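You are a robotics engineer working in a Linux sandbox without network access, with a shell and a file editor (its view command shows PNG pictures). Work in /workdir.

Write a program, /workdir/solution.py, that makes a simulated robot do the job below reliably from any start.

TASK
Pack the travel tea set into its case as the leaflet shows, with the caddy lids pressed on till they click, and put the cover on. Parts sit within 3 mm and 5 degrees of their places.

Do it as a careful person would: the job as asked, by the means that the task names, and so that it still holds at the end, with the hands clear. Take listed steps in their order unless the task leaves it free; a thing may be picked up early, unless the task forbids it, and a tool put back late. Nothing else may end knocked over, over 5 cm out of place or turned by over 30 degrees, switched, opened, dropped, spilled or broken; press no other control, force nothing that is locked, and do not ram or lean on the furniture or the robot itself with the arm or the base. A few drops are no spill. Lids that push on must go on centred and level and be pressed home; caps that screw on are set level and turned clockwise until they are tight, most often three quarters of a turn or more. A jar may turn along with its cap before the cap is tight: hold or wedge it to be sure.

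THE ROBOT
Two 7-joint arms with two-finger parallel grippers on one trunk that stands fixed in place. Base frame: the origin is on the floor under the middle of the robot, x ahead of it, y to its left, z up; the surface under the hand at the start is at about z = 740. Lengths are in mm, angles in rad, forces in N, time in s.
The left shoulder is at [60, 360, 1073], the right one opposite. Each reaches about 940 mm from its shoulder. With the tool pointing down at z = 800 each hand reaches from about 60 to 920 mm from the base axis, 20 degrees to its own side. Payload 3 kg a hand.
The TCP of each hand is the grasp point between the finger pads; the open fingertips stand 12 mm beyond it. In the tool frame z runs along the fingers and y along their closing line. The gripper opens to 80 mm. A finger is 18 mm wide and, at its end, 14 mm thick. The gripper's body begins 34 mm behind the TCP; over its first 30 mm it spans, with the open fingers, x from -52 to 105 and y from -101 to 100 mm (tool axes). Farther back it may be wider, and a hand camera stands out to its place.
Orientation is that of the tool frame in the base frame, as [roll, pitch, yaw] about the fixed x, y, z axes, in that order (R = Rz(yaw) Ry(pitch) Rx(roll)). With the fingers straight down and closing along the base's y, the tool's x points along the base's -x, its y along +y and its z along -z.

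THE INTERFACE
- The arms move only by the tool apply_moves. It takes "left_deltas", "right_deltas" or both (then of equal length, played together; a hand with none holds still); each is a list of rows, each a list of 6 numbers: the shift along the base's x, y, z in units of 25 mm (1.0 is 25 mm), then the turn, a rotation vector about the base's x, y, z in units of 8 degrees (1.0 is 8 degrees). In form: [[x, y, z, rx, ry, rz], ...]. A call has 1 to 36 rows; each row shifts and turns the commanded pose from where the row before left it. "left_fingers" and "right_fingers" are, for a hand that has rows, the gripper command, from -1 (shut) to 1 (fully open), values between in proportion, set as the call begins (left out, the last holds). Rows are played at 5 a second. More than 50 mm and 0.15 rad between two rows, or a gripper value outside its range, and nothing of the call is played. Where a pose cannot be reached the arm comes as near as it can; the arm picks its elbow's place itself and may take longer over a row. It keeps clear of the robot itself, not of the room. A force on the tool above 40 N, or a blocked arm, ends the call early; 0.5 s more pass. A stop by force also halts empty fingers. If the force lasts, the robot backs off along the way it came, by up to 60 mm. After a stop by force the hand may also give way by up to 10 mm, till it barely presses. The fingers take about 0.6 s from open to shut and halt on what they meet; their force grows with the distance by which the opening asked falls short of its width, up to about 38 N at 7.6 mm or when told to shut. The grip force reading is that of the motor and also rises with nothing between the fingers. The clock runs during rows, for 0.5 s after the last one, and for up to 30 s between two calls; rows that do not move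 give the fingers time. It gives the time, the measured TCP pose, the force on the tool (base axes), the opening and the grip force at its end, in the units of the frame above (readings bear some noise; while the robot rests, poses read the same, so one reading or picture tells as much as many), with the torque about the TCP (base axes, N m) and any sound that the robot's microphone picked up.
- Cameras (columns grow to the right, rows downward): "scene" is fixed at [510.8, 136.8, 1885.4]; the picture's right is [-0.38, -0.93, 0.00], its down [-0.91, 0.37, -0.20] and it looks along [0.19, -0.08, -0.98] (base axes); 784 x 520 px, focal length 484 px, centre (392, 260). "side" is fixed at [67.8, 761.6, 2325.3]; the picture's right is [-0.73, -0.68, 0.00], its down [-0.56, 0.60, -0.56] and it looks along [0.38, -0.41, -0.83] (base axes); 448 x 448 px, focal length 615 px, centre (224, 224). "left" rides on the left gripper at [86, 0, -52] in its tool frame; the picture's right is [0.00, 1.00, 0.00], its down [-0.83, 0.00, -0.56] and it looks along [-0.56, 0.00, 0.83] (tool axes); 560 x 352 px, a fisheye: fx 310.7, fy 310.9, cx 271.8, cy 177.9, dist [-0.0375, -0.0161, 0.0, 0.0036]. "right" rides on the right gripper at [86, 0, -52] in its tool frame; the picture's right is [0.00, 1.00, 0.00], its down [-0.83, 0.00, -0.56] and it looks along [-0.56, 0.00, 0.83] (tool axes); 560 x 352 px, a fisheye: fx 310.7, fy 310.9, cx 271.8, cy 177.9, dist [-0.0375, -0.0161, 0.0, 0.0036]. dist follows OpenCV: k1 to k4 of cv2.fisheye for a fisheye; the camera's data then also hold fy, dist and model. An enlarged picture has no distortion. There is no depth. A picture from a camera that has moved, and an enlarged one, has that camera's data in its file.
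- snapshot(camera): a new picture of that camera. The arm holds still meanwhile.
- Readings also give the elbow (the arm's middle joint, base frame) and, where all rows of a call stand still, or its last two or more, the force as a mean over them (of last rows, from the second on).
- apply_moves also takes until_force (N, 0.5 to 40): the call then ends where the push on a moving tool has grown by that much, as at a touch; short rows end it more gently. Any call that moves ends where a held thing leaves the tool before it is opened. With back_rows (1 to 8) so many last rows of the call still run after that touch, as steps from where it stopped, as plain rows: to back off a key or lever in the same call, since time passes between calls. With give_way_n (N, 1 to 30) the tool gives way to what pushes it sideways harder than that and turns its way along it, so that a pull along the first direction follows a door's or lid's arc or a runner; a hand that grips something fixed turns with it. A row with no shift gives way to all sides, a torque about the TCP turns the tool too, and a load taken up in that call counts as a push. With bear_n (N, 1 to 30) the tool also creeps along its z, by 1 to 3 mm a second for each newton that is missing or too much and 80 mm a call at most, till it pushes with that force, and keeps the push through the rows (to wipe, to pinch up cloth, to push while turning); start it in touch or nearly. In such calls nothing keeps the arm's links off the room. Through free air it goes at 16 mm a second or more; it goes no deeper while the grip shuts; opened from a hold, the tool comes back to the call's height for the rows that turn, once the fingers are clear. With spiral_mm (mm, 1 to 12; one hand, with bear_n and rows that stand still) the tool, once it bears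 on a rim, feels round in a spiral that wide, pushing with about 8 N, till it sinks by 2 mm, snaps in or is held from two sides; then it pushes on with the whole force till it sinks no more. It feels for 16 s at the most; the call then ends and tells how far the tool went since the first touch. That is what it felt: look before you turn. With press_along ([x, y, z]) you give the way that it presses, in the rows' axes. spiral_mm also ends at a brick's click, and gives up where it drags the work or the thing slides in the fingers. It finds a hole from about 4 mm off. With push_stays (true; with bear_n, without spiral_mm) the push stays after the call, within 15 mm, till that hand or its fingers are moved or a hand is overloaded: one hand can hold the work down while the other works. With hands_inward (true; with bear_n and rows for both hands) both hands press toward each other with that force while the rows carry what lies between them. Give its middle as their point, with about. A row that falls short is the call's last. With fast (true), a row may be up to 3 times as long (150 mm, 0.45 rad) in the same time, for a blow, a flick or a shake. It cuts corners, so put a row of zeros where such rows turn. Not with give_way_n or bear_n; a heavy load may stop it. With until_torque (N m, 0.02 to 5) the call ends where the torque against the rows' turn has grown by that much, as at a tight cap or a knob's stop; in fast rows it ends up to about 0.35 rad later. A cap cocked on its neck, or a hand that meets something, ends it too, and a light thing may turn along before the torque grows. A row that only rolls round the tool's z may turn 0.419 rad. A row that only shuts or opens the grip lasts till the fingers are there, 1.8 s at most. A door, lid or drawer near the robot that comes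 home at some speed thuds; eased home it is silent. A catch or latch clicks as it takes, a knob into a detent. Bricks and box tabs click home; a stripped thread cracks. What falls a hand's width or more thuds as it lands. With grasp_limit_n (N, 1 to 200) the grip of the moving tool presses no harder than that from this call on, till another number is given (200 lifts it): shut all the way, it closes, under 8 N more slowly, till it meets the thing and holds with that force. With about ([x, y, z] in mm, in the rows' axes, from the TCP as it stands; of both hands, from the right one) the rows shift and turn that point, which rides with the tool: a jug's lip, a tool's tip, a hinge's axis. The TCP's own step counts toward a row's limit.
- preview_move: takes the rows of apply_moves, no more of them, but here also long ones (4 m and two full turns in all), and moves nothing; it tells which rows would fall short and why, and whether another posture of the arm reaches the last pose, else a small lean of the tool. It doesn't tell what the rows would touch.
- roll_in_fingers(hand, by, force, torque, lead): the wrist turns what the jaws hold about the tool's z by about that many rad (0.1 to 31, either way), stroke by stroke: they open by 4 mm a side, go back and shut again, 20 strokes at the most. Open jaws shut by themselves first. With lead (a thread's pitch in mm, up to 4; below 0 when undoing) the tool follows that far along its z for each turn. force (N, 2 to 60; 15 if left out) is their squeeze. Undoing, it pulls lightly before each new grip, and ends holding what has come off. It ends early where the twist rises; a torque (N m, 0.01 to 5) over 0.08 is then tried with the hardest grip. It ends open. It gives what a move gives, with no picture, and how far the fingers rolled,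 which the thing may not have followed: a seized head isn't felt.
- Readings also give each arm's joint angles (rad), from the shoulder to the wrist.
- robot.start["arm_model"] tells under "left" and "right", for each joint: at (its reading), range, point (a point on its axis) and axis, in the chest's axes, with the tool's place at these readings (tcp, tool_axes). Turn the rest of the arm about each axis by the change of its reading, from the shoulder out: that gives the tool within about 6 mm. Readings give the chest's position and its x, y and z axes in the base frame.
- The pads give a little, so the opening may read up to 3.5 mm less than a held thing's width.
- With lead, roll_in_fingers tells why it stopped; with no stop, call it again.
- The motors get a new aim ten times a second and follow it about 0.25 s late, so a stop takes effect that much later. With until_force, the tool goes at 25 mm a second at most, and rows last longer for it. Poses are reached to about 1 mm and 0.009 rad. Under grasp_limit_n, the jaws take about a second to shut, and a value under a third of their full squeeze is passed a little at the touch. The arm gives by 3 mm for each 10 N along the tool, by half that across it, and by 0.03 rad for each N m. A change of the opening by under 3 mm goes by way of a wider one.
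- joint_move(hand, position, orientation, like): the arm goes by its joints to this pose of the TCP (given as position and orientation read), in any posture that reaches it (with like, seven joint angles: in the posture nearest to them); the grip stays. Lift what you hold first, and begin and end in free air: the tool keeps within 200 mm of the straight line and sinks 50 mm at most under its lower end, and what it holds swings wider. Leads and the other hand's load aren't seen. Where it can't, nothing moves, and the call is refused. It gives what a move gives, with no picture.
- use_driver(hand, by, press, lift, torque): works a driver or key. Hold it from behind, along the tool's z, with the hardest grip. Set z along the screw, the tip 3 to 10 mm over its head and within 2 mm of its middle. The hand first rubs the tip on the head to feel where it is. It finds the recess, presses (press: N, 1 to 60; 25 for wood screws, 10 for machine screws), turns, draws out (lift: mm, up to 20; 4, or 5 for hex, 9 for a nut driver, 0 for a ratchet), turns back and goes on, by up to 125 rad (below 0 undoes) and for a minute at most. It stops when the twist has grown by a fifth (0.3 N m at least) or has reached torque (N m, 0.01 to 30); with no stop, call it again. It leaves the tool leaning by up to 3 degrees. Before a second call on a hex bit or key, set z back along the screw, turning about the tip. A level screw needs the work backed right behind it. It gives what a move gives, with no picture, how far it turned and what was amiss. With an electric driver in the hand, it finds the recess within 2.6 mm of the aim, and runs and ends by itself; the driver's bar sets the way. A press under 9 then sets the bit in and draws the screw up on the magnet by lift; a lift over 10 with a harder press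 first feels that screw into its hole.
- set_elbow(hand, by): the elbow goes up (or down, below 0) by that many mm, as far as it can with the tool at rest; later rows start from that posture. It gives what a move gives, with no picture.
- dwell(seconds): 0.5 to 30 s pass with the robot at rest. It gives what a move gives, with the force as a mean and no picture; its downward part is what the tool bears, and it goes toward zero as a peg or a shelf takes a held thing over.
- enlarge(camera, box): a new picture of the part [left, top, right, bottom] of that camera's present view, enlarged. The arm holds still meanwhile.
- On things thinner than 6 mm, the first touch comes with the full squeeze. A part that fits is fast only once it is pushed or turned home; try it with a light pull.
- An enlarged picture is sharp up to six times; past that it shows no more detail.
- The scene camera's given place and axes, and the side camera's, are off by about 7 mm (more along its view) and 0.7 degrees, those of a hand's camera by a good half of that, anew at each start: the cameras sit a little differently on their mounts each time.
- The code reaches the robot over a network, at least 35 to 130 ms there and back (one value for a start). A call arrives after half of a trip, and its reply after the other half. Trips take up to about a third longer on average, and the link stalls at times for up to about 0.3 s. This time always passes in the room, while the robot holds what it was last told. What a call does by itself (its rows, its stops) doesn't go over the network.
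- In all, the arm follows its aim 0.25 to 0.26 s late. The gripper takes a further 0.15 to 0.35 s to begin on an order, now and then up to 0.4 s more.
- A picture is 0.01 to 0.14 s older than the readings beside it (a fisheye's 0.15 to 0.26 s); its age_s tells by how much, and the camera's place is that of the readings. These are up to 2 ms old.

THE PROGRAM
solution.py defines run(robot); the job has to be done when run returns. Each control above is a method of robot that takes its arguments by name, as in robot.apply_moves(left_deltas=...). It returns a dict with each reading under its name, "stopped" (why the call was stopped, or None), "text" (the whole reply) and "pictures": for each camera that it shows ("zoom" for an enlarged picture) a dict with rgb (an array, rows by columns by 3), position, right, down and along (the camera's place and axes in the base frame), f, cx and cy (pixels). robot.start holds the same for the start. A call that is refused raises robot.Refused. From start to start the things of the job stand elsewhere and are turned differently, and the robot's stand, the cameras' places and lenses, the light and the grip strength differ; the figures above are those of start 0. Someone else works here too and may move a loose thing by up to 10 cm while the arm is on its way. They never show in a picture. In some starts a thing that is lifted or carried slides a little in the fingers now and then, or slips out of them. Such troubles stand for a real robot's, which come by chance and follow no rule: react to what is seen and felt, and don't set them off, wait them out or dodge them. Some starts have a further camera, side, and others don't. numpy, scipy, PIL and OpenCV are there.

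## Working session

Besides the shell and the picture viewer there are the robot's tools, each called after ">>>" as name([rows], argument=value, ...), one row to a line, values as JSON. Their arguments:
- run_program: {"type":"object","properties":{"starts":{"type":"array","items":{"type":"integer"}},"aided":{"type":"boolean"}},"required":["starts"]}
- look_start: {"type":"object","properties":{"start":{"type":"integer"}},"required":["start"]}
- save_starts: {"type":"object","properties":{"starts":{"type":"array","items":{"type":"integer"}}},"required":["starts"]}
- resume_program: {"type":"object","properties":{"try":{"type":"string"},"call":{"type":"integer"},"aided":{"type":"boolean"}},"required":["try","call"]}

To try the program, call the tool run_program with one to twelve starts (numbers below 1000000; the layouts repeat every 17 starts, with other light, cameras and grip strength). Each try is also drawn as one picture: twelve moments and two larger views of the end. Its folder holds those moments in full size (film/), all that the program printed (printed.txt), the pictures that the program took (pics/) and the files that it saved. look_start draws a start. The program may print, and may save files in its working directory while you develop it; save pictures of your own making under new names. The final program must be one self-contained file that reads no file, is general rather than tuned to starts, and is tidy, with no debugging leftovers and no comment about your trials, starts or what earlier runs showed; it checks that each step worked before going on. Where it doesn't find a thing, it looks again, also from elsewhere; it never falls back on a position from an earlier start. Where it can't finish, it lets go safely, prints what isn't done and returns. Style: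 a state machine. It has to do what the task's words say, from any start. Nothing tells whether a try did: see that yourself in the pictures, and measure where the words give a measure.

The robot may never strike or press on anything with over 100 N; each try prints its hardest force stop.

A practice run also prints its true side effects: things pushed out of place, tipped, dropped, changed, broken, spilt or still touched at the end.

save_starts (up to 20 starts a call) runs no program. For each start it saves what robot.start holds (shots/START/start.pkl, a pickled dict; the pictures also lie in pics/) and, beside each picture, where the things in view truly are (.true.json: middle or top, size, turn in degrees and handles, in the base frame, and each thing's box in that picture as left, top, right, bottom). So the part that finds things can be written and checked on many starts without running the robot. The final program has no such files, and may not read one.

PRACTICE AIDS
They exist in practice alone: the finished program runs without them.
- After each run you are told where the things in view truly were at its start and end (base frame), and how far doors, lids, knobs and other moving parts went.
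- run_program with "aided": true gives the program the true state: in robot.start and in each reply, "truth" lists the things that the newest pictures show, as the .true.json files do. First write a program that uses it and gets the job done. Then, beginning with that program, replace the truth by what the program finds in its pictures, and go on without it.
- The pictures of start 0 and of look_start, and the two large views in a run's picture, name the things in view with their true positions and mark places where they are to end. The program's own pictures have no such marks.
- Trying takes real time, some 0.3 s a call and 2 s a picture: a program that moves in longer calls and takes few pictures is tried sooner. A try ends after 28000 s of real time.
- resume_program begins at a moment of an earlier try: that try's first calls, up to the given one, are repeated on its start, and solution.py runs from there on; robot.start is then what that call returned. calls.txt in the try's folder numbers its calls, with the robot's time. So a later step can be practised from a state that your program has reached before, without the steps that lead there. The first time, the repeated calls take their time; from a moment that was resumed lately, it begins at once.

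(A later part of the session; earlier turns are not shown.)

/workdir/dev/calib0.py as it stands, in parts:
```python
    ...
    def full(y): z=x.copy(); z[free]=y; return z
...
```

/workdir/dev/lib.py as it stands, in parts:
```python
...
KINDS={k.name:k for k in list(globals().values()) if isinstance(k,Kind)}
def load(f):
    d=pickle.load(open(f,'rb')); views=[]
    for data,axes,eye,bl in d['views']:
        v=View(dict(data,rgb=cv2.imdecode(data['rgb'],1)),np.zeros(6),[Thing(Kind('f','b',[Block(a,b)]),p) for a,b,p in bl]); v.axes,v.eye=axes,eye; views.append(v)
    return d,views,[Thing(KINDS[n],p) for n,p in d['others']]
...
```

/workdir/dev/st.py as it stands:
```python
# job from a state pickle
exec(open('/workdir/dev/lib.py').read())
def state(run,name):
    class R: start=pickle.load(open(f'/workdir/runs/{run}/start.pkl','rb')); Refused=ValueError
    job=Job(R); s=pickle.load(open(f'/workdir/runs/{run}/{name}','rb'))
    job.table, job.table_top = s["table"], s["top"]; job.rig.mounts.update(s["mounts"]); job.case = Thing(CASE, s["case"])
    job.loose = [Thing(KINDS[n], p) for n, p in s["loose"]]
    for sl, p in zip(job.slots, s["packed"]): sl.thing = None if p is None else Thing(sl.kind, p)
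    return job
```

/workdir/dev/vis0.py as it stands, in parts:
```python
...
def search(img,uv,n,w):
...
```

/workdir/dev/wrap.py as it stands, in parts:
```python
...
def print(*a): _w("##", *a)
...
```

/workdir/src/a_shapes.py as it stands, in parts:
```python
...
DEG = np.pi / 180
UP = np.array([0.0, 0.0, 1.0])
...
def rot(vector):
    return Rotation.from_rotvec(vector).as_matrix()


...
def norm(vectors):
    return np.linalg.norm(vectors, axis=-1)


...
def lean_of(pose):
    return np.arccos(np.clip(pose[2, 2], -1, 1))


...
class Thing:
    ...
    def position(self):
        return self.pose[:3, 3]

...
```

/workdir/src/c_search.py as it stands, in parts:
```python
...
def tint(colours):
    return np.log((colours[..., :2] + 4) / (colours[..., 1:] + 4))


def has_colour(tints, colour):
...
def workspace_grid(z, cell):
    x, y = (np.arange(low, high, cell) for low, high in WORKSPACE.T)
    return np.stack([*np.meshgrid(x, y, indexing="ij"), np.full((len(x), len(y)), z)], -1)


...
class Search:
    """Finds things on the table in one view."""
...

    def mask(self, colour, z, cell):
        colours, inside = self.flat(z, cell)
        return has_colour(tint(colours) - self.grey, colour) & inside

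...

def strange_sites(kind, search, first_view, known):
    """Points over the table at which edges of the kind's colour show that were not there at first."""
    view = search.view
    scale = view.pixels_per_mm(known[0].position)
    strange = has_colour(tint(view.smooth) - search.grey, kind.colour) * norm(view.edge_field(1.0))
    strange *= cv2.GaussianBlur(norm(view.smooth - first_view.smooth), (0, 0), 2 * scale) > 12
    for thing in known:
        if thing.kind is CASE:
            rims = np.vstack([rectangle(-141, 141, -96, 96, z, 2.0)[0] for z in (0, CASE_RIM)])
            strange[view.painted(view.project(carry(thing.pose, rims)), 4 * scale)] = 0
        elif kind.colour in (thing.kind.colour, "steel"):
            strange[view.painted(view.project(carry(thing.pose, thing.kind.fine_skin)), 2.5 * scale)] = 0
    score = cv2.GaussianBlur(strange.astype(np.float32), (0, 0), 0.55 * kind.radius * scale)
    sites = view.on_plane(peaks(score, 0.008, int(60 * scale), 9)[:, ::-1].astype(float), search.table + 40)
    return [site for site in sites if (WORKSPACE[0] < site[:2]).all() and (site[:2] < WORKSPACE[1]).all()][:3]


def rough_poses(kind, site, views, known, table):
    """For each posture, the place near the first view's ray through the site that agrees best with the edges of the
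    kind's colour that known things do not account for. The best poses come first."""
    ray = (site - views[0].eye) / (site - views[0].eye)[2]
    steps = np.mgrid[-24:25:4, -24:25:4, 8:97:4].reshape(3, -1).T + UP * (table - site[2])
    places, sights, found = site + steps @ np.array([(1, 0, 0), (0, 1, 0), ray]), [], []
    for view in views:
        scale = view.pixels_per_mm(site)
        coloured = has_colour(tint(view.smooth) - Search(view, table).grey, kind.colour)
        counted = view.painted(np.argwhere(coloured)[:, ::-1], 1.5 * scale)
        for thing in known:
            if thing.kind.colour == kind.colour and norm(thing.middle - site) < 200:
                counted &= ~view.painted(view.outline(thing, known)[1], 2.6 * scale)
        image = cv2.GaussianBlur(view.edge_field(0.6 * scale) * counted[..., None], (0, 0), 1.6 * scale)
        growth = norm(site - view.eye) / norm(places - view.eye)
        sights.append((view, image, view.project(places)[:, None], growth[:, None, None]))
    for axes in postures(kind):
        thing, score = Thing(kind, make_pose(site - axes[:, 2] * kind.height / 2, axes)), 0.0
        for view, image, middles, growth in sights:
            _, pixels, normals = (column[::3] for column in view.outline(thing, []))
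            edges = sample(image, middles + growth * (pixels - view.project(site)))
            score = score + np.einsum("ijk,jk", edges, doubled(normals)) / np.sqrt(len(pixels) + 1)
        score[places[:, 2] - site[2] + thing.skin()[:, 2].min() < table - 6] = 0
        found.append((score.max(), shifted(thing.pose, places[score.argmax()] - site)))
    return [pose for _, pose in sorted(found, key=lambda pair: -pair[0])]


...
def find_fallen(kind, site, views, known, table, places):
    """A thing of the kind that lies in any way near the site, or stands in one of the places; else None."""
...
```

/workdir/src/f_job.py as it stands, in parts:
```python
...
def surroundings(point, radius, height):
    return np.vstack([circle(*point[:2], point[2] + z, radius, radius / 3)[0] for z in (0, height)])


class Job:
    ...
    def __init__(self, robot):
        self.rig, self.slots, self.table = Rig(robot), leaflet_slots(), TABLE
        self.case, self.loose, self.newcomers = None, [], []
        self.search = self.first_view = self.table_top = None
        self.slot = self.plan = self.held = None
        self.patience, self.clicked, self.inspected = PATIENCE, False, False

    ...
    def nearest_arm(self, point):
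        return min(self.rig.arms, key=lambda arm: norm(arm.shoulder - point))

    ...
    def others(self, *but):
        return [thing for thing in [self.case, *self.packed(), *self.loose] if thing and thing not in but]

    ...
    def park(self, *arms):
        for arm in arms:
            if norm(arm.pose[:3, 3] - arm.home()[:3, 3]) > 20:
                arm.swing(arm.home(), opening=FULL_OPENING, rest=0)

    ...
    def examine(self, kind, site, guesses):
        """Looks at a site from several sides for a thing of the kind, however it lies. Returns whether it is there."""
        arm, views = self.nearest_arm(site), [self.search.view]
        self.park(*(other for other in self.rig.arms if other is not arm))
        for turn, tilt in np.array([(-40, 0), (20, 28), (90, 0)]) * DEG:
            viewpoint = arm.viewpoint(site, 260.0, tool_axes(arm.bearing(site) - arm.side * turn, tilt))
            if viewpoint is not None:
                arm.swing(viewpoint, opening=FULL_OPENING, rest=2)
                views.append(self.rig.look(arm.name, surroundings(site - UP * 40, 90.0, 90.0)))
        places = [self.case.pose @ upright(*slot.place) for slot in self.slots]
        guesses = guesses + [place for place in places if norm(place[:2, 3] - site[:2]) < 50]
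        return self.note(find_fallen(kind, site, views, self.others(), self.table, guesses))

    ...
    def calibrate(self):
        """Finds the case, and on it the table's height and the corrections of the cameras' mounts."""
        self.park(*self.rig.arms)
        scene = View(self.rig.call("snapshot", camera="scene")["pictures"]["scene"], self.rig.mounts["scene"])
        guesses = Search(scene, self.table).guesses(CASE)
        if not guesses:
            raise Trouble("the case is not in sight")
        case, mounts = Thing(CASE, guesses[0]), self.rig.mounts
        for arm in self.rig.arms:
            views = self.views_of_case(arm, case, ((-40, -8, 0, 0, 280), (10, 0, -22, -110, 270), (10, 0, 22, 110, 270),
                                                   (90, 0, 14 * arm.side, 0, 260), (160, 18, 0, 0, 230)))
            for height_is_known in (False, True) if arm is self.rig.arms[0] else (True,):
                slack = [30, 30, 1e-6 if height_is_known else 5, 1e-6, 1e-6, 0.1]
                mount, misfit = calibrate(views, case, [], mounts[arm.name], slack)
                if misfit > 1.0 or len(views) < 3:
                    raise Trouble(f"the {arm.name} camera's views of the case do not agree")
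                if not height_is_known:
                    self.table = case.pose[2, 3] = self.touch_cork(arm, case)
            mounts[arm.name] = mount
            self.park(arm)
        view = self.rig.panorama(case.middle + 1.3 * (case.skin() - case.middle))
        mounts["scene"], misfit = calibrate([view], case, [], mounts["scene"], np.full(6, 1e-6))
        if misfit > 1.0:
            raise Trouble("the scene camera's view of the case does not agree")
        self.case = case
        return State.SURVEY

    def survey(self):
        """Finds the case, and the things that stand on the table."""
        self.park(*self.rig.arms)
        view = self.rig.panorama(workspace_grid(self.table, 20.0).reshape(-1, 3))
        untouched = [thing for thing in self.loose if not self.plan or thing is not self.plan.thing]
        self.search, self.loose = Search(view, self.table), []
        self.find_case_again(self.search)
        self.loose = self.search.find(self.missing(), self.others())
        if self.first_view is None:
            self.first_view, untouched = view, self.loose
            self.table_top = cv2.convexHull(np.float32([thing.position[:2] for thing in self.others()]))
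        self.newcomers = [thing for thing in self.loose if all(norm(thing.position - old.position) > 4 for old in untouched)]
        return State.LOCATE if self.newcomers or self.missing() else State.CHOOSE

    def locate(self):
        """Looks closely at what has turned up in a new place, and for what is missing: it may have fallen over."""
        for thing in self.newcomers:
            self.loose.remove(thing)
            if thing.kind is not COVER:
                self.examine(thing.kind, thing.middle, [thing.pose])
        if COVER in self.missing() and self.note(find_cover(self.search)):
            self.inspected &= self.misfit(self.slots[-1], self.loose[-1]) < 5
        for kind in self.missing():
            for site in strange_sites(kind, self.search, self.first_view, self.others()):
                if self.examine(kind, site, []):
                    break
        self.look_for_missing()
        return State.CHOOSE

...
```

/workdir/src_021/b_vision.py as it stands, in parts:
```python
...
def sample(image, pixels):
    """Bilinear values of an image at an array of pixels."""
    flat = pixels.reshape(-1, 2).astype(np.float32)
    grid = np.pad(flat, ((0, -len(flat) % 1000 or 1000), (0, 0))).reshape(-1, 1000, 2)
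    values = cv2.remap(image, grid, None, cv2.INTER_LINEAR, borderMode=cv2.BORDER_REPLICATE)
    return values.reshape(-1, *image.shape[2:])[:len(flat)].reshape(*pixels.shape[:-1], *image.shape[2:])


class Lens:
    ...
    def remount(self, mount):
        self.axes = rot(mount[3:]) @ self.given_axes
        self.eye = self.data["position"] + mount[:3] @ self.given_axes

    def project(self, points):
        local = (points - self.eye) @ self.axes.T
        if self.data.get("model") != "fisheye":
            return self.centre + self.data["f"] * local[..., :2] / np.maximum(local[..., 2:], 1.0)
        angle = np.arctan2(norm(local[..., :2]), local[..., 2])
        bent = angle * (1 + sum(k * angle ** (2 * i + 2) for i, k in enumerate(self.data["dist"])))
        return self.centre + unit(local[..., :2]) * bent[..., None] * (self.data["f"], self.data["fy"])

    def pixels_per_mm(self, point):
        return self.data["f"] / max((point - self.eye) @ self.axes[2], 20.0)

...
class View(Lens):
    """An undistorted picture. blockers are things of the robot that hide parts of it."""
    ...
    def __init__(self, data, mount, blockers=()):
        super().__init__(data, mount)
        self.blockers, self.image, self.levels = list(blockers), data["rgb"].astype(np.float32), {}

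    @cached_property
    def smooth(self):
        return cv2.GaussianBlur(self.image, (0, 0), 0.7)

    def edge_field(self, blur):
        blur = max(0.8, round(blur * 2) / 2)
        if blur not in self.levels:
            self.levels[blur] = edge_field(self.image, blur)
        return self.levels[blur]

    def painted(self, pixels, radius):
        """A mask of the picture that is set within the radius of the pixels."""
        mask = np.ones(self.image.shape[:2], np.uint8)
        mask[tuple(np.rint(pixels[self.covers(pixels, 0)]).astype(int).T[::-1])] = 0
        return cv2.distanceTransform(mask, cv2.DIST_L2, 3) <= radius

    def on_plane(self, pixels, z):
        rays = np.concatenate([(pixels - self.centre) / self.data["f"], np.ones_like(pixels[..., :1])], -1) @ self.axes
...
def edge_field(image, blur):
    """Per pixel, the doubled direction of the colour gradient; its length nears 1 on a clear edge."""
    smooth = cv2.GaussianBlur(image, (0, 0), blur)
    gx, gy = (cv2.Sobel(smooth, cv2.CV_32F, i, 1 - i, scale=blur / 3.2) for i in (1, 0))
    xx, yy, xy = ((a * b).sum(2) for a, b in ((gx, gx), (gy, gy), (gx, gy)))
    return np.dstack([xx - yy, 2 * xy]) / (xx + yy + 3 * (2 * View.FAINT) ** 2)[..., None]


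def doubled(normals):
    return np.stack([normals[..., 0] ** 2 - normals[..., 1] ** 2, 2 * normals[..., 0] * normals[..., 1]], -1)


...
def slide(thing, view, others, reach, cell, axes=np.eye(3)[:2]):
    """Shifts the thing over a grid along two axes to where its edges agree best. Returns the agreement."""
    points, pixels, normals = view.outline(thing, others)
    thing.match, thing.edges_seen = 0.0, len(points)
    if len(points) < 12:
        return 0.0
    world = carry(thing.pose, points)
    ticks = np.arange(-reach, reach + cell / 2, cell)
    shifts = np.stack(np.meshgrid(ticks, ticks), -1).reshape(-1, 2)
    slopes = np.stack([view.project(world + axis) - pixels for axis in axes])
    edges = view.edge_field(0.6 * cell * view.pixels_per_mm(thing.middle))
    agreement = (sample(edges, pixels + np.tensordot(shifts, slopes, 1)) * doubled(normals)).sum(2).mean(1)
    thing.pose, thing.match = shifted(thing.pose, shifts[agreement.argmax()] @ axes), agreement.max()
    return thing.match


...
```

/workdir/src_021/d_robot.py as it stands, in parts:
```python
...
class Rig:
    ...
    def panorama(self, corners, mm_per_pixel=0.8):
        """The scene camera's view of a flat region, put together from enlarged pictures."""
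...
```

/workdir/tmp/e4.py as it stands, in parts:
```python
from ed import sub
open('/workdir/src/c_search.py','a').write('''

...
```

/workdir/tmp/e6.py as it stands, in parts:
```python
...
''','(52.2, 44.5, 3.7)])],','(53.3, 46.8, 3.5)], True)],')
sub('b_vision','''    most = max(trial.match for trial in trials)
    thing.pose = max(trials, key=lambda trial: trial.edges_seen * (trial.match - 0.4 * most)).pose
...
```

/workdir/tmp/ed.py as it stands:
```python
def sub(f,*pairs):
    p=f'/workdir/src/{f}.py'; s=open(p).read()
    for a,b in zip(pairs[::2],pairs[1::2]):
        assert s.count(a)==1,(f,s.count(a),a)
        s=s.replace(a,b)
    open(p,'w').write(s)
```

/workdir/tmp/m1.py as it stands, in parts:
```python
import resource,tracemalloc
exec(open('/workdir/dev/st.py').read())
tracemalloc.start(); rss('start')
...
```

```bash
cd /workdir && ls runs | tail -14; cat dev/lg.sh; for s in 23 27 28; do d=$(ls -d runs/024*start$s); echo "=== $d"; grep -E "^##|FOUND|DROPPED|plan |VARIANT|Error|STOP" $d/log.txt | cut -c1-190 | head -70; done
```

```text
022_start18
023_start22
024_start17
024_start18
024_start19
024_start20
024_start21
024_start22
024_start23
024_start24
024_start25
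024_start26
024_start27
024_start28
#!/bin/bash
# short log: troubles and results
for d in "$@"; do echo "== $d"; grep -E '^##|Error|Traceback' /workdir/runs/$d/log.txt | cut -c4-${W:-130}; done
=== runs/024_start23
VARIANT 2
  c15 t44.2 l n19 d[  0.9  -0.3 -17.1] -> [684.   58.6 788.3] ytl[-25.8   0.1  -0.1] F[ 0.6  0.2 -0.1] w0.1 g23.8 {'until_force': 4.0} STOP row 14 (left hand): the force on the tool changed 
  plan right pitcher at[ 814.4 -348.4  740.3] to[ 798.5 -106.9  758.3] lean0>0 cost0.4 LIFT grasp[ 0.3 -0.3 43.1] open68.0 cpu0.7
  DROPPED pitcher 13 18
## carry: dropped on purpose
  FOUND e067_pitcher site[ 806.4 -112.7  780.3] -> [ 797.7 -106.6  787.3] lean0 m0.78 cpu20
  plan right pitcher at[ 797.7 -106.5  758.3] to[ 798.5 -106.9  758.3] lean0>0 cost0.3 LIFT grasp[ 0.3 -0.3 43.1] open68.0 cpu0.2
  DROPPED pitcher 3 7
## carry: dropped on purpose
  FOUND e097_pitcher site[ 807.  -114.1  780.3] -> [ 797.9 -107.   787.2] lean0 m0.81 cpu23
  plan right pitcher at[ 797.8 -107.   758.2] to[ 798.5 -106.9  758.3] lean0>0 cost0.3 LIFT grasp[ 0.3 -0.3 43.1] open68.0 cpu0.2
## pitcher short 0.3
## pitcher [-1.3  0.7  0. ] 0.0 2.2 0.81
  plan right teapot at[ 909.5 -231.8  740.3] to[806.7  -7.2 758.3] lean0>0 cost6.1 LIFT grasp[ 0.7 -1.1 41.7] open78.0 cpu0.2
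  DROPPED teapot 3 21
## carry: dropped on purpose
  FOUND e140_teapot site[ 934.  -253.8  780.3] -> [ 932.6 -255.7  772.7] lean54 m0.74 cpu29
  plan right teapot lid at[ 825.6 -271.9  740.3] to[ 785.  -435.   740.3] lean0>0 cost1.2 LIFT grasp[ 0.   0.  28.5] open28.0 cpu2.1
  c151 t473.9 r n6 d[  0.    0.  -18.4] -> [ 787.5 -436.1  769. ] ytl[ 7.7 -0.1 -0.1] F[0.1 0.1 0.4] w13.1 g19.5 {'until_force': 6.0} STOP row 5 (right hand): the force on the tool changed b
## None short 0.3
  plan right infuser at[ 918.4 -340.9  740.3] to[660.  115.  740.3] lean0>0 cost3.3 LIFT grasp[-1.3 -0.2 50.2] open62.2 cpu3.1
  DROPPED infuser 8 34
## carry: dropped on purpose
  FOUND e183_infuser site[ 868.6 -249.5  761.9] -> [ 869.6 -249.7  761.4] lean1 m0.71 cpu15
  FOUND e189_teapot site[ 931.4 -253.9  780.3] -> [ 932.7 -255.7  772.8] lean55 m0.68 cpu22
  plan right infuser at[ 869.6 -249.7  740.3] to[660.  115.  740.3] lean0>0 cost1.6 LIFT grasp[-0.2 -0.7 49.3] open62.2 cpu1.7
  DROPPED infuser 9 30
## carry: dropped on purpose
  FOUND e217_teapot site[ 934.8 -253.5  780.3] -> [ 932.7 -255.9  772.7] lean54 m0.72 cpu25
  FOUND e223_infuser site[ 810.5 -156.3  780.3] -> [ 813.  -154.3  797.3] lean0 m0.73 cpu16
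  plan right infuser at[ 813.1 -154.2  775.7] to[660.  115.  740.3] lean0>0 cost1.3 LIFT grasp[ 0.   0.  47.5] open62.2 cpu2.3
  c236 t798.1 r n7 d[  0.    0.  -19.5] -> [661.3 115.9 788.1] ytl[112.5  -0.2   0.1] F[ 0.2 -0.1  0.3] w48.0 g19.4 {'until_force': 6.0} STOP row 7 (right hand): the force on the tool change
## None short -0.6
## choose: no way to take the teapot
  FOUND e256_teapot site[ 934.5 -252.8  780.3] -> [ 932.8 -255.6  772.4] lean55 m0.71 cpu24
## choose: no way to take the teapot
  FOUND e272_teapot site[ 934.8 -253.5  780.3] -> [ 932.8 -255.5  772.5] lean54 m0.71 cpu23
## choose: no way to take the teapot
  FOUND e288_teapot site[ 934.8 -253.5  780.3] -> [ 932.7 -255.7  772.5] lean55 m0.70 cpu23
## choose: no way to take the teapot
  FOUND e304_teapot site[ 934.5 -252.8  780.3] -> [ 932.8 -255.7  772.7] lean54 m0.72 cpu23
## Not done: scoop, lower cup 1, lower cup 2, lower cup 3, upper cup 1, upper cup 2, upper cup 3, blue caddy, red caddy, lid of the blue caddy, lid of the red caddy, teapot, strainer, infuse
=== runs/024_start27
VARIANT 2
  c15 t45.1 l n17 d[ -1.1  -1.2 -15.7] -> [706.1  48.6 788.3] ytl[-25.6   0.1   0.3] F[-0.2 -0.6  0.2] w0.1 g29.9 {'until_force': 4.0} STOP row 12 (left hand): the force on the tool changed 
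  plan right pitcher at[ 812.5 -342.3  740.2] to[ 831.6 -110.2  758.2] lean0>0 cost1.0 LIFT grasp[ 0.2 -0.4 43.1] open68.0 cpu0.8
  DROPPED pitcher 3 16
## carry: dropped on purpose
  FOUND e063_teapot_lid site[660.2 211.6 753. ] -> None cpu10
  FOUND e070_pitcher site[ 813.8 -302.   769.2] -> [ 814.9 -295.4  774.9] lean15 m0.79 cpu16
  FOUND e076_cup site[ 821.5 -255.6  756.2] -> [ 823.  -257.4  763.3] lean175 m0.57 cpu10
  plan right pitcher at[ 817.  -287.9  747. ] to[ 831.6 -110.2  758.2] lean15>0 cost1.7 LIFT grasp[ 0.3 -0.3 43.1] open68.0 cpu0.2
  DROPPED pitcher 9 16
## carry: dropped on purpose
  FOUND e107_cup site[658.1 203.8 756.2] -> [658.2 203.9 756.6] lean0 m0.72 cpu12
  FOUND e114_teapot_lid site[ 825.8 -254.9  753. ] -> [ 826.1 -255.2  753. ] lean0 m0.81 cpu14
  FOUND e120_pitcher site[ 834.8 -113.8  780.2] -> [ 835.4 -101.   795.1] lean55 m0.81 cpu28
  plan right pitcher at[ 826.5 -122.9  778.3] to[ 779.3 -369.8  749.6] lean55>23 cost7.5 LIFT grasp[ 2.2 -1.7 58.4] open67.84900504778372 cpu0.8
  c133 t555.5 r n6 d[  0.    0.  -18.7] -> [ 788.1 -351.1  804.9] ytl[ 59.8 -42.   -0.1] F[-0.4  0.2  0. ] w53.4 g19.0 {'until_force': 6.0} STOP row 6 (right hand): the force on the tool cha
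## None short 0.1
  FOUND e151_pitcher site[ 775.5 -371.9  769.2] -> [ 775.8 -372.2  769.3] lean0 m0.82 cpu15
  plan right pitcher at[ 775.8 -372.2  740.2] to[ 831.6 -110.2  758.2] lean0>0 cost0.9 LIFT grasp[ 0.2 -0.4 43.1] open68.0 cpu0.4
## pitcher short -0.0
## pitcher [-0.5  0.2  0. ] 0.0 1.8 0.82
  plan right teapot at[ 921.6 -313.6  740.2] to[ 885.  -335.   740.2] lean0>0 cost5.5 LIFT grasp[-0.7 -1.1 37.2] open78.0 cpu1.7
  DROPPED teapot 6 10
## carry: dropped on purpose
    raise ValueError(f"empty range in randrange({start}, {stop})")
ValueError: empty range in randrange(3, 3)
=== runs/024_start28
VARIANT 2
  c15 t45.2 l n18 d[  0.3  -0.1 -16.4] -> [687.6  60.1 788.2] ytl[-25.5  -0.3   0. ] F[ 0.  -0.5  0.6] w0.0 g15.6 {'until_force': 4.0} STOP row 12 (left hand): the force on the tool changed 
  plan right pitcher at[ 807.1 -367.9  740.1] to[811.5 -99.6 758.1] lean0>0 cost0.4 LIFT grasp[ 0.3 -0.3 43.1] open68.0 cpu0.5
## approach: the pitcher is not where it was
  FOUND e051_pitcher site[ 778.4 -298.2  769.1] -> [ 778.9 -298.2  769.2] lean0 m0.81 cpu16
  plan right pitcher at[ 778.9 -298.2  740.1] to[811.5 -99.6 758.1] lean0>0 cost0.8 LIFT grasp[ 0.2 -0.4 43.1] open68.0 cpu0.4
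  DROPPED pitcher 4 17
## carry: dropped on purpose
  FOUND e074_pitcher site[ 786.8 -249.4  769.1] -> [ 787.  -249.2  769.2] lean0 m0.84 cpu22
  plan right pitcher at[ 787.  -249.2  740.1] to[811.5 -99.6 758.1] lean0>0 cost0.4 LIFT grasp[ 0.4 -0.2 43.1] open68.0 cpu0.4
  DROPPED pitcher 8 15
## carry: dropped on purpose
  FOUND e098_pitcher site[817.3 -85.9 780.1] -> [811.4 -99.1 786.9] lean0 m0.77 cpu27
  plan right pitcher at[811.3 -98.9 757.9] to[811.4 -99.6 758.1] lean0>0 cost0.4 LIFT grasp[ 0.3 -0.3 43.1] open68.0 cpu0.3
## pitcher short -1.2
## pitcher [1.1 0.1 0. ] 0.0 -0.6 0.84
  plan right teapot at[ 946.5 -275.3  740.1] to[ 910.  -310.   740.1] lean0>0 cost12.0 HOOK grasp[ 0.2 -1.8 57.1] open0.0 cpu3.1
  plan right teapot at[ 910.1 -310.1  740.1] to[814.6   0.3 758.1] lean0>0 cost2.2 LIFT grasp[ 1.  -0.8 37.2] open78.0 cpu0.3
  DROPPED teapot 3 24
## carry: dropped on purpose
  FOUND e152_teapot site[ 909.1 -305.3  765.2] -> [ 910.  -305.4  765.2] lean0 m0.82 cpu22
  plan right teapot at[ 910.  -305.4  740.1] to[814.1   0.4 758.1] lean0>0 cost2.2 LIFT grasp[ 1.  -0.8 37.2] open78.0 cpu0.2
## teapot short -0.1
## teapot [-0.7 -1.   0. ] 0.0 0.2 0.82
  plan right strainer at[ 771.8 -504.5  740.1] to[ 811.5 -100.2  798.1] lean0>0 cost1.3 LIFT grasp[-0.4 -0.2 32.6] open71.6 cpu0.4
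  DROPPED strainer 18 25
## carry: dropped on purpose
  FOUND e193_strainer site[ 813.9 -161.1  780.1] -> [ 809.4 -162.3  791.1] lean82 m0.74 cpu16
  plan right strainer at[ 808.9 -149.2  789.2] to[ 810.  -428.1  747.6] lean82>31 cost3.7 LIFT grasp[-2.5  0.  19.3] open71.3650334708961 cpu0.6
  c204 t740.6 r n6 d[  0.    0.  -19.2] -> [ 810.3 -436.4  765.3] ytl[89.7 23.8 -0.3] F[-0.2  0.3 -0.6] w56.2 g19.4 {'until_force': 6.0} STOP row 6 (right hand): the force on the tool change
## None short -0.2
  FOUND e219_strainer site[ 810.4 -425.   753.4] -> [ 811.3 -425.5  753.3] lean0 m0.67 cpu14
  plan right strainer at[ 811.3 -425.5  740.1] to[ 811.4 -100.1  798.1] lean0>0 cost1.3 LIFT grasp[ 0.4  0.2 32.6] open71.6 cpu0.5
## strainer short -0.1
## strainer [0.1 0.4 0. ] 0.0 -67.5 0.76
  plan right infuser at[ 921.7 -433.7  740.1] to[813.8   1.1 773.6] lean0>0 cost3.7 LIFT grasp[-1.3  0.  51.7] open62.2 cpu0.2
  DROPPED infuser 15 28
## carry: dropped on purpose
  FOUND e259_infuser site[ 927.5 -155.8  780.1] -> [ 945.1 -134.1  761.8] lean178 m0.49 cpu15
## choose: no way to take the infuser
  FOUND e272_infuser site[ 927.5 -155.8  780.1] -> [ 945.1 -134.2  761.6] lean178 m0.49 cpu13
## choose: no way to take the infuser
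  FOUND e285_infuser site[ 927.5 -155.8  780.1] -> [ 945.2 -134.2  761.8] lean178 m0.49 cpu13
## choose: no way to take the infuser
  FOUND e298_infuser site[ 926.9 -155.4  780.1] -> [ 945.2 -134.2  761.6] lean178 m0.50 cpu13
## choose: no way to take the infuser
  FOUND e311_infuser site[ 927.5 -155.8  780.1] -> [ 945.3 -134.3  761.7] lean177 m0.47 cpu15
## choose: no way to take the infuser
  FOUND e324_infuser site[ 927.5 -155.8  780.1] -> [ 945.3 -134.2  761.6] lean178 m0.48 cpu15
## choose: no way to take the infuser
  FOUND e337_infuser site[ 927.5 -155.8  780.1] -> [ 945.2 -134.4  761.8] lean178 m0.48 cpu16
## choose: no way to take the infuser
    if _time.time() - _T0 > _D.get("cap", 70) * 60: raise SystemError("DEV TIME CAP")
SystemError: DEV TIME CAP
```

```bash
cd /workdir && cat tmp/m1.py; cat dev/lib.py; cat dev/t5.py; cat tmp/ed.py
```

```text
import resource,tracemalloc
exec(open('/workdir/dev/st.py').read())
tracemalloc.start(); rss('start')
run='024_start28'; v,s=pano(run,1); job=state(run,os.path.basename(sorted(glob.glob(f'/workdir/runs/{run}/s*_survey.pkl'))[0])); rss('view'); print(v.size)
S=Search(v,job.table); rss('search')
job.find_case_again(S); rss('case')
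S.ring_guesses(CUP); rss('ring')
S.guesses(COVER); rss('cover'); S.guesses(SCOOP); rss('scoop')
job.loose=S.find(job.missing(),job.others()); rss('find')
find_cover(S); rss('find_cover')
strange_sites(CUP,S,v,job.others()); rss('strange')
job.table_top=cv2.convexHull(np.float32([t.position[:2] for t in job.others()])); job.choose(); rss('choose')
f=sorted(glob.glob('/workdir/runs/024_start26/e*.pkl'))[-1]; d,views,others=load(f); rss('load')
find_fallen(KINDS[d['kind']],d['site'],views,others,d['table'],d['places']); rss('fallen')
# fit viewer: python dev/fv.py OUT COLS SIZE files...   (overlay of 'after' pose; red=before)
import sys,pickle,os,glob,time
exec(''.join(open(f).read() for f in sorted(glob.glob('/workdir/src/*.py'))))
np.set_printoptions(precision=2,suppress=True,linewidth=170)
KINDS={k.name:k for k in list(globals().values()) if isinstance(k,Kind)}
def load(f):
    d=pickle.load(open(f,'rb')); views=[]
    for data,axes,eye,bl in d['views']:
        v=View(dict(data,rgb=cv2.imdecode(data['rgb'],1)),np.zeros(6),[Thing(Kind('f','b',[Block(a,b)]),p) for a,b,p in bl]); v.axes,v.eye=axes,eye; views.append(v)
    return d,views,[Thing(KINDS[n],p) for n,p in d['others']]
def draw(v,things,others,size,crop=True,label=''):
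    im=v.data['rgb']; pp=np.vstack([v.project(t.skin()) for t,_ in things]); lo=np.clip(pp.min(0)-25,0,v.size-30) if crop else np.zeros(2); hi=np.clip(pp.max(0)+25,lo+20,v.size) if crop else v.size
    k=size/(hi-lo).max(); out=cv2.warpAffine(im,np.array([[k,0,-k*lo[0]],[0,k,-k*lo[1]]]),(size,size),flags=cv2.INTER_CUBIC)
    for t,c in things:
        for p in v.outline(t,others)[1]: cv2.circle(out,tuple(np.rint((p-lo)*k).astype(int)),1,c,-1)
    cv2.putText(out,label,(3,12),0,.4,(255,255,0)); return out
def grid(ims,cols,out):
    ims=ims+[ims[0]*0]*(-len(ims)%cols); cv2.imwrite(out,np.vstack([np.hstack(ims[i:i+cols]) for i in range(0,len(ims),cols)])[...,::-1])
import ast
NAMES={'small teapot':TEAPOT,'tall infuser':INFUSER,'small teapot lid':TEAPOT_LID,'tea pitcher':PITCHER,'shallow strainer':STRAINER,'tasting cup':CUP,'red tea caddy':RED_CADDY,'blue tea caddy':BLUE_CADDY,'tea scoop':SCOOP,'case cover':COVER}
def pano(run,i=1):
    f=sorted(glob.glob(f'/workdir/runs/{run}/p[0-9]*.pkl'))[i]; data,mount=pickle.load(open(f,'rb'))
    s=pickle.load(open(sorted(glob.glob(f'/workdir/runs/{run}/s*_survey.pkl'))[0],'rb'))
    return View(dict(data,rgb=cv2.imdecode(data['rgb'],1)),mount),s
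# whole teapot story per layout
exec(open('/workdir/dev/t4.py').read().split("def desc")[0])
def desc(p):
    if not p: return 'NONE'
    y,l,ti=Rotation.from_matrix(p.grasp[:3,:3]@TOOL_DOWN).as_euler('ZXY')/DEG
    return f"{p.thing.kind.name} {p.arm.name[0]} c{p.cost:.1f} {'' if p.manner is Manner.LIFT else p.manner.name+str(p.grasp[:3,3].round())} t{ti+l:.0f}"
for s in map(int,sys.argv[1:]):
    job=setup(s); pack(job,'blue caddy'); job.inspected=True; out=[]; t0=time.time()
    for n in range(16):
        try:
            if job.choose() is State.FINISH: break
        except Trouble as e: out.append(str(e)); break
        p=job.plan; t=p.thing
        if not job.slot: out.append(f"[{len(job.packed())}] "+desc(p)+f" by{(p.goal[:2,3]-t.position[:2]).round()} {wrap(yaw_of(p.goal)-yaw_of(t.pose))/DEG:.0f}")
        else:
            if p.cost>8 or t.kind is TEAPOT: out.append(desc(p))
            job.slot.thing=t; job.loose.remove(t)
        t.pose=p.goal
    print(s,f'{time.time()-t0:.0f}s','; '.join(out),flush=True)
def sub(f,*pairs):
    p=f'/workdir/src/{f}.py'; s=open(p).read()
    for a,b in zip(pairs[::2],pairs[1::2]):
        assert s.count(a)==1,(f,s.count(a),a)
        s=s.replace(a,b)
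    open(p,'w').write(s)
```

```bash
cd /workdir && rm -rf src_024 && cp -r src src_024 && cd tmp && cat > e30.py <<'EOF'
from ed import sub
sub('b_vision',
'''        self.blockers, self.image, self.levels = list(blockers), data["rgb"].astype(np.float32), {}

    @cached_property
    def smooth(self):
        return cv2.GaussianBlur(self.image, (0, 0), 0.7)

    def edge_field(self, blur):
        blur = max(0.8, round(blur * 2) / 2)
        if blur not in self.levels:
            self.levels[blur] = edge_field(self.image, blur)
        return self.levels[blur]
''',
'''        self.blockers, self.image = list(blockers), data["rgb"]

    @cached_property
    def smooth(self):
        return cv2.GaussianBlur(self.image.astype(np.float32), (0, 0), 0.7)

    def window(self, pixels, margin):
        """The part of the picture that holds the pixels, and its first corner."""
        low = np.clip(pixels.reshape(-1, 2).min(0) - margin, 0, self.size - 2).astype(int)
        high = np.clip(pixels.reshape(-1, 2).max(0) + margin, low + 2, self.size).astype(int)
        return self.image[low[1]:high[1], low[0]:high[0]], low

    def part(self, points):
        """The view cut down to the points."""
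        image, (left, top) = self.window(self.project(points), 4)
        data = dict(self.data, rgb=image.copy(), cx=self.data["cx"] - left, cy=self.data["cy"] - top)
        return View(data, self.mount, self.blockers)

    def edges_at(self, pixels, blur):
        """The edge field at an array of pixels."""
        image, corner = self.window(pixels, 4 * blur + 6)
        return sample(edge_field(image, blur), pixels - corner)
''',
'''        self.axes = rot(mount[3:]) @ self.given_axes
''','''        self.mount, self.axes = mount, rot(mount[3:]) @ self.given_axes
''',
'''    smooth = cv2.GaussianBlur(image, (0, 0), blur)
    gx, gy = (cv2.Sobel(smooth, cv2.CV_32F, i, 1 - i, scale=blur / 3.2) for i in (1, 0))
    xx, yy, xy = ((a * b).sum(2) for a, b in ((gx, gx), (gy, gy), (gx, gy)))
    return np.dstack([xx - yy, 2 * xy]) / (xx + yy + 3 * (2 * View.FAINT) ** 2)[..., None]
''','''    blur = max(0.8, round(blur * 2) / 2)
    field = np.zeros((*image.shape[:2], 2), np.float32)
    strength = np.full(image.shape[:2], 3 * (2 * View.FAINT) ** 2, np.float32)
    for channel in range(3):
        smooth = cv2.GaussianBlur(image[..., channel].astype(np.float32), (0, 0), blur)
        gx, gy = (cv2.Sobel(smooth, cv2.CV_32F, i, 1 - i, scale=blur / 3.2) for i in (1, 0))
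        field[..., 0] += gx * gx - gy * gy
        field[..., 1] += 2 * gx * gy
        strength += gx * gx + gy * gy
    field /= strength[..., None]
    return field
''',
'''    edges = view.edge_field(0.6 * cell * view.pixels_per_mm(thing.middle))
    agreement = (sample(edges, pixels + np.tensordot(shifts, slopes, 1)) * doubled(normals)).sum(2).mean(1)
''','''    edges = view.edges_at(pixels + np.tensordot(shifts, slopes, 1), 0.6 * cell * view.pixels_per_mm(thing.middle))
    agreement = np.einsum("ijk,jk", edges, doubled(normals)) / len(points)
''')
sub('c_search',
'''def strange_sites(kind, search, first_view, known):
    """Points over the table at which edges of the kind's colour show that were not there at first."""
    view = search.view
    scale = view.pixels_per_mm(known[0].position)
    strange = has_colour(tint(view.smooth) - search.grey, kind.colour) * norm(view.edge_field(1.0))
    strange *= cv2.GaussianBlur(norm(view.smooth - first_view.smooth), (0, 0), 2 * scale) > 12
''','''def strange_sites(kind, search, first_image, known):
    """Points over the table at which edges of the kind's colour show that were not there at first."""
    view = search.view
    scale = view.pixels_per_mm(known[0].position)
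    strange = norm(edge_field(view.image, 1.0))
    strange *= search.coloured(kind.colour)
    change = cv2.absdiff(*(cv2.GaussianBlur(image, (0, 0), 0.7) for image in (view.image, first_image)))
    strange *= cv2.GaussianBlur(np.array([norm(row) for row in change], np.float32), (0, 0), 2 * scale) > 12
''',
'''    score = cv2.GaussianBlur(strange.astype(np.float32), (0, 0), 0.55 * kind.radius * scale)
''','''    score = cv2.GaussianBlur(strange, (0, 0), 0.55 * kind.radius * scale)
''',
'''    def mask(self, colour, z, cell):
''','''    def coloured(self, colour):
        """Which pixels of the view have the colour."""
        return np.array([has_colour(tint(row) - self.grey, colour) for row in self.view.smooth])

    def mask(self, colour, z, cell):
''',
'''        coloured = has_colour(tint(view.smooth) - Search(view, table).grey, kind.colour)
        counted = view.painted(np.argwhere(coloured)[:, ::-1], 1.5 * scale)
''','''        counted = view.painted(np.argwhere(Search(view, table).coloured(kind.colour))[:, ::-1], 1.5 * scale)
''',
'''cv2.GaussianBlur(view.edge_field(0.6 * scale) * counted''','''cv2.GaussianBlur(edge_field(view.image, 0.6 * scale) * counted''')
sub('f_job',
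'self.search = self.first_view = self.table_top = None','self.search = self.first_image = self.table_top = None',
'''        if self.first_view is None:
            self.first_view, untouched = view, self.loose
''','''        if self.first_image is None:
            self.first_image, untouched = view.image, self.loose
''',
'strange_sites(kind, self.search, self.first_view, self.others())','strange_sites(kind, self.search, self.first_image, self.others())',
'''        arm, views = self.nearest_arm(site), [self.search.view]
''','''        arm, views = self.nearest_arm(site), [self.search.view.part(surroundings(site - UP * 40, 200.0, 100.0))]
''',
'''        self.park(*self.rig.arms)
        view = self.rig.panorama(workspace_grid(self.table, 20.0).reshape(-1, 3))
''','''        self.park(*self.rig.arms)
        view = self.rig.panorama(workspace_grid(self.table, 20.0).reshape(-1, 3))
''')
EOF
python e30.py && grep -n "first_view\|edge_field(\|\.levels" ../src/*.py ../dev/*.py | grep -v "^../dev/old"; sed -i 's/strange_sites(CUP,S,v,/strange_sites(CUP,S,v.image,/; s/d,views,others=load(f); rss/d,views,others=load(f); views[0]=v.part(surroundings(d["site"]-UP*40,200.,100.)); rss/' m1.py; python m1.py; cat ../dev/t9.py; cat ../dev/st.py
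```

```text
../src/b_vision.py:70:        return sample(edge_field(image, blur), pixels - corner)
../src/b_vision.py:119:def edge_field(image, blur):
../src/c_search.py:72:            edges = edge_field(self.flat(self.table + height, 1.0)[0], 0.8)
../src/c_search.py:166:    strange = norm(edge_field(view.image, 1.0))
../src/c_search.py:193:        image = cv2.GaussianBlur(edge_field(view.image, 0.6 * scale) * counted[..., None], (0, 0), 1.6 * scale)
../dev/drvR.py:19:        data, mount = _pickle.load(open(sorted(_glob.glob(d + "p[0-9]*.pkl"))[1], "rb")); job.first_view = View(dict(data, rgb=cv2.imdecode(data["rgb"], 1)), mount)
start maxrss 103 now 103 peak traced 0 kept 0 0.9s
view maxrss 115 now 111 peak traced 8 kept 8 1.0s
[1429 1427]
search maxrss 158 now 136 peak traced 55 kept 32 1.3s
case maxrss 158 now 144 peak traced 41 kept 32 1.6s
ring maxrss 197 now 153 peak traced 87 kept 32 2.1s
cover maxrss 197 now 153 peak traced 42 kept 32 3.2s
scoop maxrss 197 now 164 peak traced 56 kept 32 4.9s
find maxrss 204 now 185 peak traced 95 kept 32 26.0s
find_cover maxrss 204 now 185 peak traced 43 kept 32 29.5s
strange maxrss 208 now 147 peak traced 95 kept 33 30.9s
choose maxrss 208 now 195 peak traced 82 kept 40 31.6s
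load maxrss 208 now 195 peak traced 53 kept 47 31.6s
fallen maxrss 208 now 196 peak traced 80 kept 61 51.6s
# plan for the fallen thing in a run's last state, and follow the predicted outcomes
exec(open('/workdir/dev/st.py').read())
for k in KINDS.values():
    if len(sys.argv)<2 and k not in (CASE,COVER): r=k.resting; print(k.name,[(i,int(r[i])) for i in range(181) if i==0 or abs(r[i]-r[i-1])>3])
def follow(job,t,n=5):
    for _ in range(n):
        t0=time.process_time()
        try: job.patience=14; job.inspected=True; job.choose()
        except Trouble as e: print('   ',e,f'{time.process_time()-t0:.1f}s'); return False
        p=job.plan; a=p.arm
        print('   ',a.name,p.manner.name,p.thing.kind.name,job.slot and job.slot.name,'cost %.1f'%p.cost,'pick',a.split(p.thing.pose@p.grasp)*[1,1,1,1/DEG,1/DEG,1/DEG],'place',a.split(p.goal@p.grasp)*[1,1,1,1/DEG,1/DEG,1/DEG],'lean %.0f>%.0f'%(lean_of(p.thing.pose)/DEG,lean_of(p.goal)/DEG),f'{time.process_time()-t0:.1f}s')
        if job.slot: return True
        u=p.thing; u.pose=p.goal
        if lean_of(p.goal)>DEG:
            l=lean_of(p.goal); r=u.kind.resting[int(l/DEG)]*DEG; ax=unit(np.cross(UP,p.goal[:3,2]))
            m=u.middle; u.pose=make_pose(u.position,rot(ax*(r-l))@u.pose[:3,:3]); u.pose=shifted(u.pose,(m-u.middle)*(1,1,0)); u.pose=shifted(u.pose,UP*(job.table-u.skin()[:,2].min()))
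        if job.stands_on_table(t): return True
    return False
np.set_printoptions(precision=0)
for run in sys.argv[1:]:
    f=sorted(glob.glob(f'/workdir/runs/{run}/s*_recover.pkl'))[-1]
    job=state(run,os.path.basename(f)); t=job.loose[-1]; print(run,t.kind.name); follow(job,t)
# job from a state pickle
exec(open('/workdir/dev/lib.py').read())
def state(run,name):
    class R: start=pickle.load(open(f'/workdir/runs/{run}/start.pkl','rb')); Refused=ValueError
    job=Job(R); s=pickle.load(open(f'/workdir/runs/{run}/{name}','rb'))
    job.table, job.table_top = s["table"], s["top"]; job.rig.mounts.update(s["mounts"]); job.case = Thing(CASE, s["case"])
    job.loose = [Thing(KINDS[n], p) for n, p in s["loose"]]
    for sl, p in zip(job.slots, s["packed"]): sl.thing = None if p is None else Thing(sl.kind, p)
    return job
```

```bash
cd /workdir && cat > dev/t11.py <<'EOF'
# regression of find_fallen on recorded cases
exec(open('/workdir/dev/st.py').read())
fs=sorted(glob.glob('/workdir/runs/024_*/e*.pkl'))[int(sys.argv[1])::int(sys.argv[2])]
for f in fs:
    d,views,others=load(f); v=views[0]
    full=View(v.data,np.zeros(6)); 
    p=full.window(v.project(surroundings(d['site']-UP*40,200.,100.)),4); 
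    w=View(dict(v.data,rgb=p[0].copy(),cx=v.data['cx']-p[1][0],cy=v.data['cy']-p[1][1]),np.zeros(6)); w.axes,w.eye=v.axes,v.eye; views[0]=w
    r=find_fallen(KINDS[d['kind']],d['site'],views,others,d['table'],d['places'])
    old=d['pose']
    print(f[13:], 'old',None if old is None else (old[:3,3].round(),round(lean_of(old)/DEG)),'new',r and (r.position.round(),round(lean_of(r.pose)/DEG),round(r.match,2)),flush=True)
EOF
ls runs/024_*/e*.pkl | wc -l; (OMP_NUM_THREADS=1 python dev/t11.py 0 6 > tmp/r0.txt 2>&1 &  OMP_NUM_THREADS=1 python dev/t11.py 3 6 > tmp/r1.txt 2>&1; wait); cat tmp/r0.txt tmp/r1.txt | sed 's/array//g; s/np.float64//g'
```

```text
63
/024_start17/e066_cup.pkl old (([706., 131., 752.]), 66) new (([706., 131., 752.]), 66, 0.76)
/024_start20/e156_cup.pkl old (([662., 212., 740.]), 0) new (([662., 212., 740.]), 0, 0.7)
/024_start20/e297_cup.pkl old (([717., -26., 767.]), 0) new (([717., -26., 767.]), 0, 0.75)
/024_start23/e140_teapot.pkl old (([ 917., -243.,  758.]), 54) new (([ 917., -243.,  758.]), 54, 0.74)
/024_start23/e272_teapot.pkl old (([ 917., -243.,  758.]), 54) new (([ 917., -243.,  758.]), 54, 0.7)
/024_start25/e208_cup.pkl old (([727., 306., 741.]), 0) new (([727., 306., 741.]), 0, 0.8)
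/024_start26/e131_cup.pkl old (([691., -35., 759.]), 1) new (([691., -35., 759.]), 1, 0.69)
/024_start26/e410_cup.pkl old (([657., 186., 740.]), 0) new (([657., 186., 740.]), 0, 0.74)
/024_start27/e120_pitcher.pkl old (([ 826., -123.,  778.]), 55) new (([ 826., -123.,  778.]), 55, 0.81)
/024_start28/e193_strainer.pkl old (([ 809., -149.,  789.]), 82) new (([ 809., -149.,  789.]), 82, 0.74)
/024_start28/e311_infuser.pkl old (([ 946., -134.,  783.]), 177) new (([ 946., -134.,  783.]), 177, 0.47)
/024_start17/e201_cup.pkl old (([733., -24., 768.]), 1) new (([733., -24., 768.]), 1, 0.66)
/024_start20/e256_cup.pkl old (([710., -91., 759.]), 2) new (([710., -91., 759.]), 2, 0.75)
/024_start20/e441_cup.pkl old (([733., 106., 740.]), 0) new (([733., 106., 740.]), 0, 0.72)
/024_start23/e217_teapot.pkl old (([ 917., -243.,  758.]), 54) new (([ 917., -243.,  758.]), 54, 0.73)
/024_start25/e064_cup.pkl old (([708., 122., 740.]), 0) new (([708., 122., 740.]), 0, 0.75)
/024_start25/e377_cup.pkl old (([654.,  32., 777.]), 1) new (([654.,  32., 777.]), 1, 0.72)
/024_start26/e288_cup.pkl old (([742.,  70., 776.]), 1) new (([742.,  70., 776.]), 1, 0.77)
/024_start27/e076_cup.pkl old (([ 822., -259.,  779.]), 175) new (([ 822., -259.,  779.]), 175, 0.57)
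/024_start28/e074_pitcher.pkl old (([ 787., -249.,  740.]), 0) new (([ 787., -249.,  740.]), 0, 0.84)
/024_start28/e272_infuser.pkl old (([ 946., -134.,  783.]), 178) new (([ 946., -134.,  783.]), 178, 0.49)
```

```bash
cd /workdir && grep -E "^##|FOUND|DROPPED|plan |VARIANT|Error" runs/024_start25/log.txt | cut -c1-170 | head -90
```

```text
VARIANT 0
  plan left cup at[730.9 155.4 740.3] to[652.2  32.5 758.3] lean0>0 cost0.2 LIFT grasp[ 0.  0. 35.] open67.0 cpu1.2
  DROPPED cup 3 12
## carry: dropped on purpose
  FOUND e064_cup site[708.  121.7 756.3] -> [708.3 121.8 756.4] lean0 m0.75 cpu9
  plan left cup at[708.3 121.8 740.3] to[652.2  32.5 758.3] lean0>0 cost0.2 LIFT grasp[ 0.  0. 35.] open67.0 cpu0.5
## lower cup 1 short -0.2
## lower cup 1 [0.9 0.1 0. ] 0.0 15.0 0.75
  plan left cup at[647.5 145.1 740.3] to[656.7 -33.1 758.3] lean0>0 cost0.2 LIFT grasp[ 0.  0. 35.] open67.0 cpu0.6
  DROPPED cup 12 16
## carry: dropped on purpose
  FOUND e110_cup site[647.9 -32.5 780.3] -> [656.7 -33.5 774.5] lean1 m0.72 cpu11
  plan left cup at[656.9 -33.4 758.5] to[656.8 -33.4 758.3] lean1>0 cost0.1 LIFT grasp[ 0.  0. 35.] open67.0 cpu0.3
## lower cup 2 short -1.1
## lower cup 2 [-0.4  0.1  0. ] 0.0 82.4 0.8
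  plan left cup at[675.1 244.1 740.3] to[661.5 -98.9 758.3] lean0>0 cost0.2 LIFT grasp[ 0.  0. 35.] open67.0 cpu0.6
  DROPPED cup 14 22
## carry: dropped on purpose
  FOUND e152_cup site[ 655.8 -103.5  780.3] -> [661.9 -96.4 782.6] lean35 m0.83 cpu13
  plan left cup at[661.4 -87.4 769.4] to[685.  165.3 740.5] lean35>1 cost2.3 LIFT grasp[-1.2  0.3 33.6] open66.56140112327262 cpu0.6
## None short -2.0
  plan left cup at[685.5 168.3 740.5] to[661.4 -99.3 758.3] lean1>0 cost0.1 LIFT grasp[ 0.  0. 35.] open67.0 cpu0.7
## lower cup 3 short -1.7
## lower cup 3 [-1.2 -0.2  0. ] 0.0 -7.6 0.79
  plan left cup at[733.3 334.5 740.3] to[651.6  32.8 767.3] lean0>0 cost1.2 LIFT grasp[ 0.  0. 37.] open67.0 cpu0.6
  DROPPED cup 3 21
## carry: dropped on purpose
  FOUND e208_cup site[727.1 305.6 756.3] -> [727.  305.5 756.8] lean0 m0.80 cpu9
  plan left cup at[727.  305.5 740.3] to[652.2  32.4 767.3] lean0>0 cost1.2 LIFT grasp[ 0.  0. 37.] open67.0 cpu0.5
  DROPPED cup 14 20
## carry: dropped on purpose
  plan left cup at[630.2 350.5 740.3] to[652.2  32.4 767.3] lean0>0 cost1.3 LIFT grasp[ 0.  0. 37.] open67.0 cpu0.5
## spiral at 7.3
## upper cup 1 short 5.1
## seat: the cup stopped 5 mm short of its place
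## spiral at 7.6
## upper cup 1 short 7.4
## seat: the cup stopped 7 mm short of its place
  FOUND e286_cup site[629.3 349.7 756.3] -> [629.2 349.7 756.8] lean0 m0.82 cpu9
  plan left cup at[629.2 349.7 740.3] to[652.2  32.4 767.3] lean0>0 cost1.3 LIFT grasp[ 0.  0. 37.] open67.0 cpu0.5
## spiral at 7.0
## upper cup 1 short 6.7
## seat: the cup stopped 7 mm short of its place
  DROPPED cup 3 8
## carry: dropped on purpose
  FOUND e332_cup site[683.   49.2 780.3] -> [653.5  34.5 792.3] lean1 m0.71 cpu10
  plan right cup at[653.7  34.5 776.3] to[652.4  32.7 767.3] lean1>0 cost1.1 LIFT grasp[ 0.  0. 37.] open67.0 cpu0.3
## spiral at 8.7
## upper cup 1 short 7.6
## seat: the cup stopped 8 mm short of its place
  DROPPED cup 4 8
## carry: dropped on purpose
  FOUND e377_cup site[682.6  46.4 780.3] -> [653.4  31.8 792.6] lean1 m0.72 cpu13
  plan right cup at[653.6  31.8 776.6] to[652.2  32.4 767.3] lean1>0 cost1.1 LIFT grasp[ 0.  0. 37.] open67.0 cpu0.5
## spiral at 9.5
## upper cup 1 short 9.1
## seat: the cup stopped 9 mm short of its place
    if _time.time() - _T0 > _D.get("cap", 70) * 60: raise SystemError("DEV TIME CAP")
SystemError: DEV TIME CAP
```

```bash
cd /workdir && grep -lE "TRUTH new place tea case|case is not where" runs/*/log.txt; grep -hE "is not where it was$" runs/*/log.txt | sort | uniq -c | sort -rn; for r in 021_start17 021_start21; do grep -E "^##|FOUND|DROPPED|VARIANT|Error" runs/$r/log.txt | cut -c1-140 | grep -B6 -m1 "spiral at [789]"; done; ls runs | cut -c1-3 | uniq -c
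```

```text
runs/014_start3/log.txt
runs/017_start17/log.txt
runs/017_start24/log.txt
runs/018_start25/log.txt
runs/020_start8/log.txt
runs/022_start18/log.txt
     11 ## carry: the case is not where it was
      6 ## approach: the cup is not where it was
      5 ## approach: the scoop is not where it was
      3 ## approach: the caddy lid is not where it was
      3 ## approach: the blue caddy is not where it was
      2 ## approach: the red caddy is not where it was
      2 ## approach: the pitcher is not where it was
      1 ## approach: the infuser is not where it was
      1 ## approach: the cover is not where it was
  DROPPED scoop 9 26
## carry: dropped on purpose
## None short -0.3
## spiral at 7.2
  DROPPED cup 1 21
## carry: dropped on purpose
## lower cup 3 short 0.1
## lower cup 3 [ 2.1 -0.6  0. ] 0.0 0.3 0.82
  DROPPED cup 14 19
## carry: dropped on purpose
## spiral at 9.0
      1 002
      1 003
      1 004
      9 005
      1 006
      1 007
      1 008
      3 009
      2 010
      2 011
      1 012
      3 013
      3 014
      1 015
      1 016
     12 017
     12 018
      4 019
      6 020
      6 021
      1 022
      1 023
     12 024
```

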